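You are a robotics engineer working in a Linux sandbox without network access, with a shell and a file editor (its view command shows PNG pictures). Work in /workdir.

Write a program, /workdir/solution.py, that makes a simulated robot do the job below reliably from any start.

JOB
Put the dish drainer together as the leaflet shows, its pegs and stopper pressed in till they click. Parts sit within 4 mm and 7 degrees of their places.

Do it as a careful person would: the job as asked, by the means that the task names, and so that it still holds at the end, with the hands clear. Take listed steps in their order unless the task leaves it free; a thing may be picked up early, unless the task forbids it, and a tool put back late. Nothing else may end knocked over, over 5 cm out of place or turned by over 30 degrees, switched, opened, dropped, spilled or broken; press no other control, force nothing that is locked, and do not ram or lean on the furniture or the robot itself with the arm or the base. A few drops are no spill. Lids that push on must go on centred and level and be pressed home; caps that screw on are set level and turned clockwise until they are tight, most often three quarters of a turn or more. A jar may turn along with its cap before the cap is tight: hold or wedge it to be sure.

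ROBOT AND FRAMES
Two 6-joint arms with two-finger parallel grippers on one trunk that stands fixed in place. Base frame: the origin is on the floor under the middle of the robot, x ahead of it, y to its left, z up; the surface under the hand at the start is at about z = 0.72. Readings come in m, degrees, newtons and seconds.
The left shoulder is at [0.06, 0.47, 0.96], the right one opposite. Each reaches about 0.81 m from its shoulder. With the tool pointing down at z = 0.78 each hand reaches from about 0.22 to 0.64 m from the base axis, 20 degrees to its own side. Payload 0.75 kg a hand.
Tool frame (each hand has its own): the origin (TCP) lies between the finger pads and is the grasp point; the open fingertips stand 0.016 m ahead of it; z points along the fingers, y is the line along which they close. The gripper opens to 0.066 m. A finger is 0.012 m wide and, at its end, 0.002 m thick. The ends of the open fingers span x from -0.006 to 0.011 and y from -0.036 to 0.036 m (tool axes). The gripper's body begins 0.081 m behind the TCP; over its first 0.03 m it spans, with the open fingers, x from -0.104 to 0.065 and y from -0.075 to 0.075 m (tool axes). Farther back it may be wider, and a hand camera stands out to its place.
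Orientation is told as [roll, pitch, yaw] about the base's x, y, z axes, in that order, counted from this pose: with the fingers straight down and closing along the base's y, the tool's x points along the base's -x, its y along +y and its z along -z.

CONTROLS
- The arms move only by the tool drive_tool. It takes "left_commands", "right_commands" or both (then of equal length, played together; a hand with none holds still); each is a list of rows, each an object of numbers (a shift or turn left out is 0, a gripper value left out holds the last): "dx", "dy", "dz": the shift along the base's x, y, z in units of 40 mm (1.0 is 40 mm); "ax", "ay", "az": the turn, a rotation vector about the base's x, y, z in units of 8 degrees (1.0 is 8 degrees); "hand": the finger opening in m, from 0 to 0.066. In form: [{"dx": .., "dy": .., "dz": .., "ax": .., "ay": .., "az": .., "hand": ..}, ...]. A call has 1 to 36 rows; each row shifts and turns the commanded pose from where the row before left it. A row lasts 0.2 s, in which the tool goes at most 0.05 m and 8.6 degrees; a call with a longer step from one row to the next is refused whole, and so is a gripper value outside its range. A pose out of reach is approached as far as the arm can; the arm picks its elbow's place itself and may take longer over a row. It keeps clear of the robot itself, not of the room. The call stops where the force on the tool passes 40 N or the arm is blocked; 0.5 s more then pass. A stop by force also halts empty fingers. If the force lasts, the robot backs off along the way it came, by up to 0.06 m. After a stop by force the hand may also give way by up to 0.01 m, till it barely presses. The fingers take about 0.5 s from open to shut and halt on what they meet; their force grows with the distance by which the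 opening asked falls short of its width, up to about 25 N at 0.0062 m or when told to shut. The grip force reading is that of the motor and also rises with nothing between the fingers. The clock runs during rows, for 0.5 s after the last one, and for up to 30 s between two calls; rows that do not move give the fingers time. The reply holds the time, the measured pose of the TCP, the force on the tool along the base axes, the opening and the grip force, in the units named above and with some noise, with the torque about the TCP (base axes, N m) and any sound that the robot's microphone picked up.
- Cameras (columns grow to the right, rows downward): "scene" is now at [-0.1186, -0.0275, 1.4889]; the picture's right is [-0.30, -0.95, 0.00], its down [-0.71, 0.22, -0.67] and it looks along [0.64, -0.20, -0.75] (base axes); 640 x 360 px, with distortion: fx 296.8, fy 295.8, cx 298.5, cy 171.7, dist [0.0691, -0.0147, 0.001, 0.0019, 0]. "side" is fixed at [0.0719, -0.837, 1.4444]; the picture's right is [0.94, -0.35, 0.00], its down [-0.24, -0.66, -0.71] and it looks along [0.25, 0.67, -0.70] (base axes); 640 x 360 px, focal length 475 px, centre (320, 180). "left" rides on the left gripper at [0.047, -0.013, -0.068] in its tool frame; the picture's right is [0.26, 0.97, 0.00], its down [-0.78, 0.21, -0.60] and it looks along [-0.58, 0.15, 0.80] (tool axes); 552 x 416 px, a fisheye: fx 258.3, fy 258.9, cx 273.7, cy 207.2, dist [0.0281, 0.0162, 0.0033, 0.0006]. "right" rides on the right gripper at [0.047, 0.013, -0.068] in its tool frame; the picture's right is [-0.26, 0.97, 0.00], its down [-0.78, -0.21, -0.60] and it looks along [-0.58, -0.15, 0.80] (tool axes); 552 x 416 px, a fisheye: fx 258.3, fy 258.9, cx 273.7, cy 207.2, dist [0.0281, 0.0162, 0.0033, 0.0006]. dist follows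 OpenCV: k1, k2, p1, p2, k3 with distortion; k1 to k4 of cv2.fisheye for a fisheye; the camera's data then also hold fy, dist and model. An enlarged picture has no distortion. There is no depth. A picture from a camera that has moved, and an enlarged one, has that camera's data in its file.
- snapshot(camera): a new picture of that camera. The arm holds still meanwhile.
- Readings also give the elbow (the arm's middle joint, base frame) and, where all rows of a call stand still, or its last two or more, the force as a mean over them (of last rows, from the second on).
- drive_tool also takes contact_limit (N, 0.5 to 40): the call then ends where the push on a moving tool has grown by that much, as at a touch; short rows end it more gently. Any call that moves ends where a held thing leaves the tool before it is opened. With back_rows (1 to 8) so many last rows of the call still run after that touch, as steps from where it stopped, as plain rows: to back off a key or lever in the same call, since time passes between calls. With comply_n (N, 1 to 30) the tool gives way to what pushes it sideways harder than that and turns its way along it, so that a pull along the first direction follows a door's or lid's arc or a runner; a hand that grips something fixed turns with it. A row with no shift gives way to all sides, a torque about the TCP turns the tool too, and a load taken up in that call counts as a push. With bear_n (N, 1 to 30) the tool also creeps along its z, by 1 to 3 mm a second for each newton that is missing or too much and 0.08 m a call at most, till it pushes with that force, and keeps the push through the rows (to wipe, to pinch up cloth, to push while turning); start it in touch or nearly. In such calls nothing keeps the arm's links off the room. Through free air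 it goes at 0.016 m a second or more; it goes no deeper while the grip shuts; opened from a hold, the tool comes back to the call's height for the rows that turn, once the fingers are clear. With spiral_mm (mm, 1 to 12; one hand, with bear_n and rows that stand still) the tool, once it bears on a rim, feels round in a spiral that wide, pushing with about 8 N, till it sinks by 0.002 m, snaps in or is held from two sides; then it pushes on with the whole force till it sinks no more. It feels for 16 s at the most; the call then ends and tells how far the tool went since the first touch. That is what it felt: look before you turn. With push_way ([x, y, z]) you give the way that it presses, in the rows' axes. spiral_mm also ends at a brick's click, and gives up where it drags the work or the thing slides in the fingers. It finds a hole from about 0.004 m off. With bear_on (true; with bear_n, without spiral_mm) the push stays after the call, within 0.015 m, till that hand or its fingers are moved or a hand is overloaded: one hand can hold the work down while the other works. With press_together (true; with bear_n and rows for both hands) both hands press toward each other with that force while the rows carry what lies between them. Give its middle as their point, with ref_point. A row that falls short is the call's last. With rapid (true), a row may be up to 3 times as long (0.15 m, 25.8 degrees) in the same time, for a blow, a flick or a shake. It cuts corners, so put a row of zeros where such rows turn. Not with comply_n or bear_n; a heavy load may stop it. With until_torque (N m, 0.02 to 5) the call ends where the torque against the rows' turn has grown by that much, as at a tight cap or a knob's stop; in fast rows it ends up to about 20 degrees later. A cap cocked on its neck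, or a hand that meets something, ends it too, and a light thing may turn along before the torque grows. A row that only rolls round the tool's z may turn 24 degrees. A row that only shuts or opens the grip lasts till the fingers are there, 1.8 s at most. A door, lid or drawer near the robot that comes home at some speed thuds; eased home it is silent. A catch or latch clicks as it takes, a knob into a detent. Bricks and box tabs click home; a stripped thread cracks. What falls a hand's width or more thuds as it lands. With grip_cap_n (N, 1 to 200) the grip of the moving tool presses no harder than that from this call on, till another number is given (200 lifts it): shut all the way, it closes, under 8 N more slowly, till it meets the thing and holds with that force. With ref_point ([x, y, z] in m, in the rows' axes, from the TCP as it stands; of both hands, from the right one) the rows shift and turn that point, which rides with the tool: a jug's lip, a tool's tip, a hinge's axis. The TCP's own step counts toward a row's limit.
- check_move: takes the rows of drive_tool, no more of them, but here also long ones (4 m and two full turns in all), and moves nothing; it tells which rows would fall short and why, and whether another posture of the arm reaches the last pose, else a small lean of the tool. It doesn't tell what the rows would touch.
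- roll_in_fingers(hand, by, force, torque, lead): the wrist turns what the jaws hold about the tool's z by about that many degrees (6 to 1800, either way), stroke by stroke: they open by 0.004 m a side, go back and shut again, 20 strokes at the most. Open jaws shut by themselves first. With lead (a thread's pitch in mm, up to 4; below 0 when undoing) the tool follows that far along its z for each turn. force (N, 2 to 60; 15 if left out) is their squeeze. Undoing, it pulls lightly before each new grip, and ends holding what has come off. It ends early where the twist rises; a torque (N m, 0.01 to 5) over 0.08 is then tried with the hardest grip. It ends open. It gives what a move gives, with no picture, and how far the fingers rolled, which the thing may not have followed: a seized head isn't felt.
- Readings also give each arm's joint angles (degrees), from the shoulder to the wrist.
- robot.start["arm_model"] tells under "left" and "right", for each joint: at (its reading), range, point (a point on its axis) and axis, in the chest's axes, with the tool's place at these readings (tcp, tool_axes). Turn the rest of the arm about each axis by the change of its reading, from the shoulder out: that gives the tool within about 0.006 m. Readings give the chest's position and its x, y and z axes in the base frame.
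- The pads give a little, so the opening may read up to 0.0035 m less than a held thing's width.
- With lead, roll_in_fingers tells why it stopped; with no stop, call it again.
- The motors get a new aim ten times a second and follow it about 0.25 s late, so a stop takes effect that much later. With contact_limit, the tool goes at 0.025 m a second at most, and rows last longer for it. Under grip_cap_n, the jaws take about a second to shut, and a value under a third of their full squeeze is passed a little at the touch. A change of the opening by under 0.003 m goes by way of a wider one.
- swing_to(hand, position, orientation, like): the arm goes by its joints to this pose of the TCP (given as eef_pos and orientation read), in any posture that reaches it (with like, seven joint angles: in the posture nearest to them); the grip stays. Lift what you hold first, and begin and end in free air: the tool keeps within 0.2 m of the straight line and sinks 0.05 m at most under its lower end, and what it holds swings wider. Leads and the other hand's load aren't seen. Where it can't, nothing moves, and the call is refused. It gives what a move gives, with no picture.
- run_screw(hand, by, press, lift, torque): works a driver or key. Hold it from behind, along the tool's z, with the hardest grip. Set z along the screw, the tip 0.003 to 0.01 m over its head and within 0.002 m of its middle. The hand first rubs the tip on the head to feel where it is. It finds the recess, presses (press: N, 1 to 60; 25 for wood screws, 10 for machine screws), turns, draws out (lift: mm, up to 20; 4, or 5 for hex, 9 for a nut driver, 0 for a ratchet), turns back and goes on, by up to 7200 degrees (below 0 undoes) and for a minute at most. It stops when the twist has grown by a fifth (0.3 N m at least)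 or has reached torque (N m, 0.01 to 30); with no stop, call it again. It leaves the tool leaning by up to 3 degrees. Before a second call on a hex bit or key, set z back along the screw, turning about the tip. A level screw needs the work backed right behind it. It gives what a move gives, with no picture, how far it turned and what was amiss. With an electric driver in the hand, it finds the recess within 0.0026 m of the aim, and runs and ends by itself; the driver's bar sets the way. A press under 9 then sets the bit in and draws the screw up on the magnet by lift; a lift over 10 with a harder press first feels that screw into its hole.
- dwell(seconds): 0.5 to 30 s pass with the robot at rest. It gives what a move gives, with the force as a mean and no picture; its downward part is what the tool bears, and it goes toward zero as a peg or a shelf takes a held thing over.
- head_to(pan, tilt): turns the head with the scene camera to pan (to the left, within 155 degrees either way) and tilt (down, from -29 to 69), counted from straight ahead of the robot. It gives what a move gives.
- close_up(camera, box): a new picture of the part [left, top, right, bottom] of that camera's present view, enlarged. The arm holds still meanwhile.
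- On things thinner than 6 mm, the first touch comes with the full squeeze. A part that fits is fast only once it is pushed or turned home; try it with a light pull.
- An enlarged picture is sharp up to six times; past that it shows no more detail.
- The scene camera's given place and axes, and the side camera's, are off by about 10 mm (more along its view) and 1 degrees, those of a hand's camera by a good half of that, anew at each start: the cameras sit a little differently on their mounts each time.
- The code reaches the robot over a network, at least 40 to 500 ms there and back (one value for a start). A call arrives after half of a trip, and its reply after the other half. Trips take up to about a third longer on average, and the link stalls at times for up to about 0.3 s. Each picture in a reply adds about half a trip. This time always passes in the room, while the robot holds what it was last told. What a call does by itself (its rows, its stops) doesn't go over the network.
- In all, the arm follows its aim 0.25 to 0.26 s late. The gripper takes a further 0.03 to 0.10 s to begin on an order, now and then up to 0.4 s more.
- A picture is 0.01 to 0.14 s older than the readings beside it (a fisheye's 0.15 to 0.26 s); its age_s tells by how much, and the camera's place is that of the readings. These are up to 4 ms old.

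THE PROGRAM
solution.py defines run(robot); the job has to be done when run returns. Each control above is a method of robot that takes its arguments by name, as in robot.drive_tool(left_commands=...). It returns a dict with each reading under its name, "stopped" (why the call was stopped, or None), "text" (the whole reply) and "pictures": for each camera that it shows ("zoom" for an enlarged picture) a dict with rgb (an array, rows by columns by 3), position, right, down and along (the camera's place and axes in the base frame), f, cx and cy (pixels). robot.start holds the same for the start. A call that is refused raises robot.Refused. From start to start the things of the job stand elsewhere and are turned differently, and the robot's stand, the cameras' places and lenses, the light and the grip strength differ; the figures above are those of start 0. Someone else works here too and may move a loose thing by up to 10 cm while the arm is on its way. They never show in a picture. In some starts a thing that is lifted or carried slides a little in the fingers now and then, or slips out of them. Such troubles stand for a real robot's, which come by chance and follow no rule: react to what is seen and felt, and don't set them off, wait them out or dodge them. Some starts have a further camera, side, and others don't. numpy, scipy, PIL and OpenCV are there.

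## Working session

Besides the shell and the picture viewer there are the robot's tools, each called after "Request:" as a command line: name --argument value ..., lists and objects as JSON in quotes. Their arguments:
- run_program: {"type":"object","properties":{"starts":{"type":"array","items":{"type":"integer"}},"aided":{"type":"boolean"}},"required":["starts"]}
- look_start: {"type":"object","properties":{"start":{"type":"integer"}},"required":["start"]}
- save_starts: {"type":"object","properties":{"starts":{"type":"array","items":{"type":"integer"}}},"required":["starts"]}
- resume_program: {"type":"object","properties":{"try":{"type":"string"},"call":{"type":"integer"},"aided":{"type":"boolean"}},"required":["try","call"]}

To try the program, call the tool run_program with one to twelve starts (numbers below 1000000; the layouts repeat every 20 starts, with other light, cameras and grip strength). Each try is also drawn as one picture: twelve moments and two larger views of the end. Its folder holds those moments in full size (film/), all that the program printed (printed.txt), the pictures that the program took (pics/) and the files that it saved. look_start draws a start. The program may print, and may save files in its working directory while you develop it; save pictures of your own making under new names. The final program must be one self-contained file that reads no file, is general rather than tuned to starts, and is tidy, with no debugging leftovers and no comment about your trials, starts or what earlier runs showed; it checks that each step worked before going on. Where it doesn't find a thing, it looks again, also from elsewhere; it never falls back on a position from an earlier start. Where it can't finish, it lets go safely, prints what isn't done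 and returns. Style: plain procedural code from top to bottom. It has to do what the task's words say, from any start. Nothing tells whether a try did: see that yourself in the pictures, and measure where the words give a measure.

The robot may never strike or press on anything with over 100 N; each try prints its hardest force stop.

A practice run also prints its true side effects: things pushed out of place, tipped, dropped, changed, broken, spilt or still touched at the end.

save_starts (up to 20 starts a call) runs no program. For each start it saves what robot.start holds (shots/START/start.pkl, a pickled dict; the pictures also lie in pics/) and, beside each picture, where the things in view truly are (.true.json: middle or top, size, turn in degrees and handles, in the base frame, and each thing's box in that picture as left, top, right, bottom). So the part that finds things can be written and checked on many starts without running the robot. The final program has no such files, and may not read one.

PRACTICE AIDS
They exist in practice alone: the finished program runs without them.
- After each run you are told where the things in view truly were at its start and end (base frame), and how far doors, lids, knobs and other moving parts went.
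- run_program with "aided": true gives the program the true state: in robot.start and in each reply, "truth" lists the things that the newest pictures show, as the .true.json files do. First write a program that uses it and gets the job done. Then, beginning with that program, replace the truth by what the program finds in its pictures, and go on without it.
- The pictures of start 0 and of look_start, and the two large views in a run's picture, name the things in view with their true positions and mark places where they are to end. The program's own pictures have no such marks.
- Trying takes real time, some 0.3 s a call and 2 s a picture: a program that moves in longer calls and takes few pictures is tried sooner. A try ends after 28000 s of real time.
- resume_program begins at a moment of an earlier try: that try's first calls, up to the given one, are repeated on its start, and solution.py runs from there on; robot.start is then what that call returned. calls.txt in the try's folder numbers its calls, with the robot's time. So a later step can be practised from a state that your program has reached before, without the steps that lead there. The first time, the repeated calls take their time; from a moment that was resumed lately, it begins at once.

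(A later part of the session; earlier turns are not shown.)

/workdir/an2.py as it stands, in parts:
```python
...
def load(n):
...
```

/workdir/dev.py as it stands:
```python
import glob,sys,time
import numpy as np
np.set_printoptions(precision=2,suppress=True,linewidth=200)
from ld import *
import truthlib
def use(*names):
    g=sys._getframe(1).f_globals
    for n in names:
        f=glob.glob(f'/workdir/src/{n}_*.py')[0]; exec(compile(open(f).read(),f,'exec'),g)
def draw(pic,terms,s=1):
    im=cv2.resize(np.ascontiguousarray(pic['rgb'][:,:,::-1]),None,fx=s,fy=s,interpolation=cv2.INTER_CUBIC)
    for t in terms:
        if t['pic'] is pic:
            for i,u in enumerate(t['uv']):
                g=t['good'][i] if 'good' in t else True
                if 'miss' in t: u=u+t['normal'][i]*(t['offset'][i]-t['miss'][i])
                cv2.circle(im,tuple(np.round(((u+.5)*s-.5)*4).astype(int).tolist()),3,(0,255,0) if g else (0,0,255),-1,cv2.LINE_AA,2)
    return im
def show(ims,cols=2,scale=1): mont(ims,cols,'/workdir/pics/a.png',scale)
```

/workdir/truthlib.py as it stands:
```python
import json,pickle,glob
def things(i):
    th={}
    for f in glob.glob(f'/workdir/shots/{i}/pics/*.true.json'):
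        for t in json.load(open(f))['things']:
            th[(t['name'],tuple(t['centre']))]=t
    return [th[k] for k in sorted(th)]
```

Request:
run_program --starts '[33,34,35,36,37,38,39]'

```text
start 33: the program ran to its end; ended at 7 s after 16 calls; force stops 0; side effects: none; picture: runs/010_start33/film.png
truly, at the start (base frame, m): bamboo rail middle [0.284, 0.185, 0.742], turned 72.0 degrees; bamboo rail middle [0.282, -0.123, 0.742], turned 85.0 degrees; plate hoop middle [0.402, 0.3, 0.779], turned -90.0 degrees; plate hoop middle [0.44, 0.3, 0.779], turned -90.0 degrees; plate hoop middle [0.478, 0.3, 0.779], turned -90.0 degrees; plate hoop middle [0.516, 0.3, 0.779], turned -90.0 degrees; plate hoop middle [0.554, 0.3, 0.779], turned -90.0 degrees; plate hoop middle [0.592, 0.3, 0.779], turned -90.0 degrees; cutlery cup middle [0.647, -0.282, 0.767], turned 2.0 degrees; cup divider middle [0.435, -0.225, 0.786], turned -90.0 degrees; glass peg middle [0.57, -0.325, 0.792], turned -90.0 degrees; glass peg middle [0.51, -0.325, 0.792], turned -90.0 degrees; glass peg middle [0.45, -0.325, 0.792], turned -90.0 degrees; drain stopper middle [0.293, -0.338, 0.744], turned -73.0 degrees; drainer base middle [0.485, 0.02, 0.742], turned -90.0 degrees; oak work board middle [0.445, 0.02, 0.735], turned -90.0 degrees
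truly, at the end (base frame, m): bamboo rail middle [0.284, 0.185, 0.742], turned 72.0 degrees; bamboo rail middle [0.282, -0.123, 0.742], turned 85.0 degrees; plate hoop middle [0.402, 0.3, 0.779], turned -90.0 degrees; plate hoop middle [0.44, 0.3, 0.779], turned -90.0 degrees; plate hoop middle [0.478, 0.3, 0.779], turned -90.0 degrees; plate hoop middle [0.516, 0.3, 0.779], turned -90.0 degrees; plate hoop middle [0.554, 0.3, 0.779], turned -90.0 degrees; plate hoop middle [0.592, 0.3, 0.779], turned -90.0 degrees; cutlery cup middle [0.647, -0.282, 0.767], turned 2.0 degrees; cup divider middle [0.435, -0.225, 0.786], turned -90.0 degrees; glass peg middle [0.57, -0.325, 0.792], turned -90.0 degrees; glass peg middle [0.51, -0.325, 0.792], turned -90.0 degrees; glass peg middle [0.45, -0.325, 0.792], turned -90.0 degrees; drain stopper middle [0.293, -0.338, 0.744], turned -73.0 degrees

start 34: the program ran to its end; ended at 9 s after 16 calls; force stops 0; side effects: none; picture: runs/010_start34/film.png
truly, at the start (base frame, m): bamboo rail middle [0.42, 0.105, 0.742], turned -87.0 degrees; bamboo rail middle [0.361, -0.274, 0.732], turned -93.0 degrees; plate hoop middle [0.502, 0.25, 0.779], turned -90.0 degrees; plate hoop middle [0.54, 0.25, 0.779], turned -90.0 degrees; plate hoop middle [0.578, 0.25, 0.779], turned -90.0 degrees; plate hoop middle [0.616, 0.25, 0.779], turned -90.0 degrees; plate hoop middle [0.654, 0.25, 0.779], turned -90.0 degrees; plate hoop middle [0.692, 0.25, 0.779], turned -90.0 degrees; cutlery cup middle [0.574, -0.473, 0.767], turned -125.0 degrees; cup divider middle [0.535, -0.275, 0.786], turned -90.0 degrees; glass peg middle [0.67, -0.375, 0.792], turned -90.0 degrees; glass peg middle [0.61, -0.375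, 0.792], turned -90.0 degrees; glass peg middle [0.55, -0.375, 0.792], turned -90.0 degrees; drain stopper middle [0.495, -0.369, 0.744], turned -105.0 degrees; oak work board middle [0.545, -0.03, 0.735], turned -90.0 degrees; drainer base middle [0.585, -0.03, 0.742], turned -90.0 degrees
truly, at the end (base frame, m): bamboo rail middle [0.42, 0.105, 0.742], turned -87.0 degrees; bamboo rail middle [0.361, -0.274, 0.732], turned -93.0 degrees; plate hoop middle [0.502, 0.25, 0.779], turned -90.0 degrees; plate hoop middle [0.54, 0.25, 0.779], turned -90.0 degrees; plate hoop middle [0.578, 0.25, 0.779], turned -90.0 degrees; plate hoop middle [0.616, 0.25, 0.779], turned -90.0 degrees; plate hoop middle [0.654, 0.25, 0.779], turned -90.0 degrees; plate hoop middle [0.692, 0.25, 0.779], turned -90.0 degrees; cutlery cup middle [0.574, -0.473, 0.767], turned -125.0 degrees; cup divider middle [0.535, -0.275, 0.786], turned -90.0 degrees; glass peg middle [0.67, -0.375, 0.792], turned -90.0 degrees; glass peg middle [0.61, -0.375, 0.792], turned -90.0 degrees; glass peg middle [0.55, -0.375, 0.792], turned -90.0 degrees; drain stopper middle [0.495, -0.369, 0.744], turned -105.0 degrees

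start 35: the program ran to its end; ended at 8 s after 16 calls; force stops 0; side effects: none; picture: runs/010_start35/film.png
truly, at the start (base frame, m): bamboo rail middle [0.319, 0.132, 0.742], turned 94.0 degrees; bamboo rail middle [0.326, -0.155, 0.742], turned -82.0 degrees; plate hoop middle [0.402, 0.3, 0.779], turned -90.0 degrees; plate hoop middle [0.44, 0.3, 0.779], turned -90.0 degrees; plate hoop middle [0.478, 0.3, 0.779], turned -90.0 degrees; plate hoop middle [0.516, 0.3, 0.779], turned -90.0 degrees; plate hoop middle [0.554, 0.3, 0.779], turned -90.0 degrees; plate hoop middle [0.592, 0.3, 0.779], turned -90.0 degrees; cutlery cup middle [0.558, -0.416, 0.773], turned 164.0 degrees; cup divider middle [0.435, -0.225, 0.786], turned -90.0 degrees; glass peg middle [0.57, -0.325, 0.792], turned -90.0 degrees; glass peg middle [0.51, -0.325, 0.792], turned -90.0 degrees; glass peg middle [0.45, -0.325, 0.792], turned -90.0 degrees; drain stopper middle [0.662, -0.314, 0.734], turned -2.0 degrees; oak work board middle [0.445, 0.02, 0.735], turned -90.0 degrees; drainer base middle [0.485, 0.02, 0.742], turned -90.0 degrees
truly, at the end (base frame, m): bamboo rail middle [0.319, 0.132, 0.742], turned 94.0 degrees; bamboo rail middle [0.326, -0.155, 0.742], turned -82.0 degrees; plate hoop middle [0.402, 0.3, 0.779], turned -90.0 degrees; plate hoop middle [0.44, 0.3, 0.779], turned -90.0 degrees; plate hoop middle [0.478, 0.3, 0.779], turned -90.0 degrees; plate hoop middle [0.516, 0.3, 0.779], turned -90.0 degrees; plate hoop middle [0.554, 0.3, 0.779], turned -90.0 degrees; plate hoop middle [0.592, 0.3, 0.779], turned -90.0 degrees; cutlery cup middle [0.558, -0.416, 0.773], turned 164.0 degrees; cup divider middle [0.435, -0.225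, 0.786], turned -90.0 degrees; glass peg middle [0.57, -0.325, 0.792], turned -90.0 degrees; glass peg middle [0.51, -0.325, 0.792], turned -90.0 degrees; glass peg middle [0.45, -0.325, 0.792], turned -90.0 degrees; drain stopper middle [0.662, -0.314, 0.734], turned -2.0 degrees

start 36: the program ran to its end; ended at 9 s after 16 calls; force stops 0; side effects: none; picture: runs/010_start36/film.png
truly, at the start (base frame, m): bamboo rail middle [0.244, 0.279, 0.742], turned 91.0 degrees; bamboo rail middle [0.27, -0.065, 0.742], turned -92.0 degrees; plate hoop middle [0.352, 0.35, 0.779], turned -90.0 degrees; plate hoop middle [0.39, 0.35, 0.779], turned -90.0 degrees; plate hoop middle [0.428, 0.35, 0.779], turned -90.0 degrees; plate hoop middle [0.466, 0.35, 0.779], turned -90.0 degrees; plate hoop middle [0.504, 0.35, 0.779], turned -90.0 degrees; plate hoop middle [0.542, 0.35, 0.779], turned -90.0 degrees; cutlery cup middle [0.421, -0.369, 0.772], turned -65.0 degrees; cup divider middle [0.385, -0.175, 0.786], turned -90.0 degrees; glass peg middle [0.52, -0.275, 0.792], turned -90.0 degrees; glass peg middle [0.46, -0.275, 0.792], turned -90.0 degrees; glass peg middle [0.4, -0.275, 0.792], turned -90.0 degrees; drain stopper middle [0.29, -0.333, 0.737], turned 95.0 degrees; oak work board middle [0.395, 0.07, 0.735], turned -90.0 degrees; drainer base middle [0.435, 0.07, 0.742], turned -90.0 degrees
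truly, at the end (base frame, m): bamboo rail middle [0.244, 0.279, 0.742], turned 91.0 degrees; bamboo rail middle [0.27, -0.065, 0.742], turned -92.0 degrees; plate hoop middle [0.352, 0.35, 0.779], turned -90.0 degrees; plate hoop middle [0.39, 0.35, 0.779], turned -90.0 degrees; plate hoop middle [0.428, 0.35, 0.779], turned -90.0 degrees; plate hoop middle [0.466, 0.35, 0.779], turned -90.0 degrees; plate hoop middle [0.504, 0.35, 0.779], turned -90.0 degrees; plate hoop middle [0.542, 0.35, 0.779], turned -90.0 degrees; cutlery cup middle [0.421, -0.369, 0.772], turned -65.0 degrees; cup divider middle [0.385, -0.175, 0.786], turned -90.0 degrees; glass peg middle [0.52, -0.275, 0.792], turned -90.0 degrees; glass peg middle [0.46, -0.275, 0.792], turned -90.0 degrees; glass peg middle [0.4, -0.275, 0.792], turned -90.0 degrees; drain stopper middle [0.29, -0.333, 0.737], turned 95.0 degrees

start 37: the program ran to its end; ended at 8 s after 16 calls; force stops 0; side effects: none; picture: runs/010_start37/film.png
truly, at the start (base frame, m): bamboo rail middle [0.32, 0.105, 0.742], turned -87.0 degrees; bamboo rail middle [0.37, -0.337, 0.742], turned 81.0 degrees; plate hoop middle [0.402, 0.25, 0.779], turned -90.0 degrees; plate hoop middle [0.44, 0.25, 0.779], turned -90.0 degrees; plate hoop middle [0.478, 0.25, 0.779], turned -90.0 degrees; plate hoop middle [0.516, 0.25, 0.779], turned -90.0 degrees; plate hoop middle [0.554, 0.25, 0.779], turned -90.0 degrees; plate hoop middle [0.592, 0.25, 0.779], turned -90.0 degrees; cutlery cup middle [0.541, -0.467, 0.773], turned 12.0 degrees; cup divider middle [0.435, -0.275, 0.786], turned -90.0 degrees; glass peg middle [0.57, -0.375, 0.792], turned -90.0 degrees; glass peg middle [0.51, -0.375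, 0.792], turned -90.0 degrees; glass peg middle [0.45, -0.375, 0.792], turned -90.0 degrees; drain stopper middle [0.306, -0.35, 0.744], turned -122.0 degrees; drainer base middle [0.485, -0.03, 0.742], turned -90.0 degrees; oak work board middle [0.445, -0.03, 0.735], turned -90.0 degrees
truly, at the end (base frame, m): bamboo rail middle [0.32, 0.105, 0.742], turned -87.0 degrees; bamboo rail middle [0.37, -0.337, 0.742], turned 81.0 degrees; plate hoop middle [0.402, 0.25, 0.779], turned -90.0 degrees; plate hoop middle [0.44, 0.25, 0.779], turned -90.0 degrees; plate hoop middle [0.478, 0.25, 0.779], turned -90.0 degrees; plate hoop middle [0.516, 0.25, 0.779], turned -90.0 degrees; plate hoop middle [0.554, 0.25, 0.779], turned -90.0 degrees; plate hoop middle [0.592, 0.25, 0.779], turned -90.0 degrees; cutlery cup middle [0.541, -0.467, 0.773], turned 12.0 degrees; cup divider middle [0.435, -0.275, 0.786], turned -90.0 degrees; glass peg middle [0.57, -0.375, 0.792], turned -90.0 degrees; glass peg middle [0.51, -0.375, 0.792], turned -90.0 degrees; glass peg middle [0.45, -0.375, 0.792], turned -90.0 degrees; drain stopper middle [0.306, -0.35, 0.744], turned -122.0 degrees

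start 38: the program ran to its end; ended at 13 s after 16 calls; force stops 0; side effects: none; picture: runs/010_start38/film.png
truly, at the start (base frame, m): bamboo rail middle [0.331, 0.317, 0.742], turned -82.0 degrees; bamboo rail middle [0.32, -0.065, 0.742], turned -92.0 degrees; plate hoop middle [0.402, 0.35, 0.779], turned -90.0 degrees; plate hoop middle [0.44, 0.35, 0.779], turned -90.0 degrees; plate hoop middle [0.478, 0.35, 0.779], turned -90.0 degrees; plate hoop middle [0.516, 0.35, 0.779], turned -90.0 degrees; plate hoop middle [0.554, 0.35, 0.779], turned -90.0 degrees; plate hoop middle [0.592, 0.35, 0.779], turned -90.0 degrees; cutlery cup middle [0.389, -0.368, 0.773], turned 127.0 degrees; cup divider middle [0.435, -0.175, 0.786], turned -90.0 degrees; glass peg middle [0.57, -0.275, 0.792], turned -90.0 degrees; glass peg middle [0.51, -0.275, 0.792], turned -90.0 degrees; glass peg middle [0.45, -0.275, 0.792], turned -90.0 degrees; drain stopper middle [0.266, -0.027, 0.736], turned 29.0 degrees; oak work board middle [0.445, 0.07, 0.735], turned -90.0 degrees; drainer base middle [0.485, 0.07, 0.742], turned -90.0 degrees
truly, at the end (base frame, m): bamboo rail middle [0.331, 0.317, 0.742], turned -82.0 degrees; bamboo rail middle [0.32, -0.065, 0.742], turned -92.0 degrees; plate hoop middle [0.402, 0.35, 0.779], turned -90.0 degrees; plate hoop middle [0.44, 0.35, 0.779], turned -90.0 degrees; plate hoop middle [0.478, 0.35, 0.779], turned -90.0 degrees; plate hoop middle [0.516, 0.35, 0.779], turned -90.0 degrees; plate hoop middle [0.554, 0.35, 0.779], turned -90.0 degrees; plate hoop middle [0.592, 0.35, 0.779], turned -90.0 degrees; cutlery cup middle [0.389, -0.368, 0.773], turned 127.0 degrees; cup divider middle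 [0.435, -0.175, 0.786], turned -90.0 degrees; glass peg middle [0.57, -0.275, 0.792], turned -90.0 degrees; glass peg middle [0.51, -0.275, 0.792], turned -90.0 degrees; glass peg middle [0.45, -0.275, 0.792], turned -90.0 degrees; drain stopper middle [0.266, -0.027, 0.736], turned 29.0 degrees

start 39: the program ran to its end; ended at 8 s after 16 calls; force stops 0; side effects: none; picture: runs/010_start39/film.png
truly, at the start (base frame, m): bamboo rail middle [0.241, 0.33, 0.742], turned -91.0 degrees; bamboo rail middle [0.258, -0.126, 0.742], turned 108.0 degrees; plate hoop middle [0.352, 0.35, 0.779], turned -90.0 degrees; plate hoop middle [0.39, 0.35, 0.779], turned -90.0 degrees; plate hoop middle [0.428, 0.35, 0.779], turned -90.0 degrees; plate hoop middle [0.466, 0.35, 0.779], turned -90.0 degrees; plate hoop middle [0.504, 0.35, 0.779], turned -90.0 degrees; plate hoop middle [0.542, 0.35, 0.779], turned -90.0 degrees; cutlery cup middle [0.597, -0.302, 0.767], turned 161.0 degrees; cup divider middle [0.385, -0.175, 0.786], turned -90.0 degrees; glass peg middle [0.52, -0.275, 0.792], turned -90.0 degrees; glass peg middle [0.46, -0.275, 0.792], turned -90.0 degrees; glass peg middle [0.4, -0.275, 0.792], turned -90.0 degrees; drain stopper middle [0.445, -0.156, 0.744], turned 128.0 degrees; oak work board middle [0.395, 0.07, 0.735], turned -90.0 degrees; drainer base middle [0.435, 0.07, 0.742], turned -90.0 degrees
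truly, at the end (base frame, m): bamboo rail middle [0.241, 0.33, 0.742], turned -91.0 degrees; bamboo rail middle [0.258, -0.126, 0.742], turned 108.0 degrees; plate hoop middle [0.352, 0.35, 0.779], turned -90.0 degrees; plate hoop middle [0.39, 0.35, 0.779], turned -90.0 degrees; plate hoop middle [0.428, 0.35, 0.779], turned -90.0 degrees; plate hoop middle [0.466, 0.35, 0.779], turned -90.0 degrees; plate hoop middle [0.504, 0.35, 0.779], turned -90.0 degrees; plate hoop middle [0.542, 0.35, 0.779], turned -90.0 degrees; cutlery cup middle [0.597, -0.302, 0.767], turned 161.0 degrees; cup divider middle [0.385, -0.175, 0.786], turned -90.0 degrees; glass peg middle [0.52, -0.275, 0.792], turned -90.0 degrees; glass peg middle [0.46, -0.275, 0.792], turned -90.0 degrees; glass peg middle [0.4, -0.275, 0.792], turned -90.0 degrees; drain stopper middle [0.445, -0.156, 0.744], turned 128.0 degrees
```

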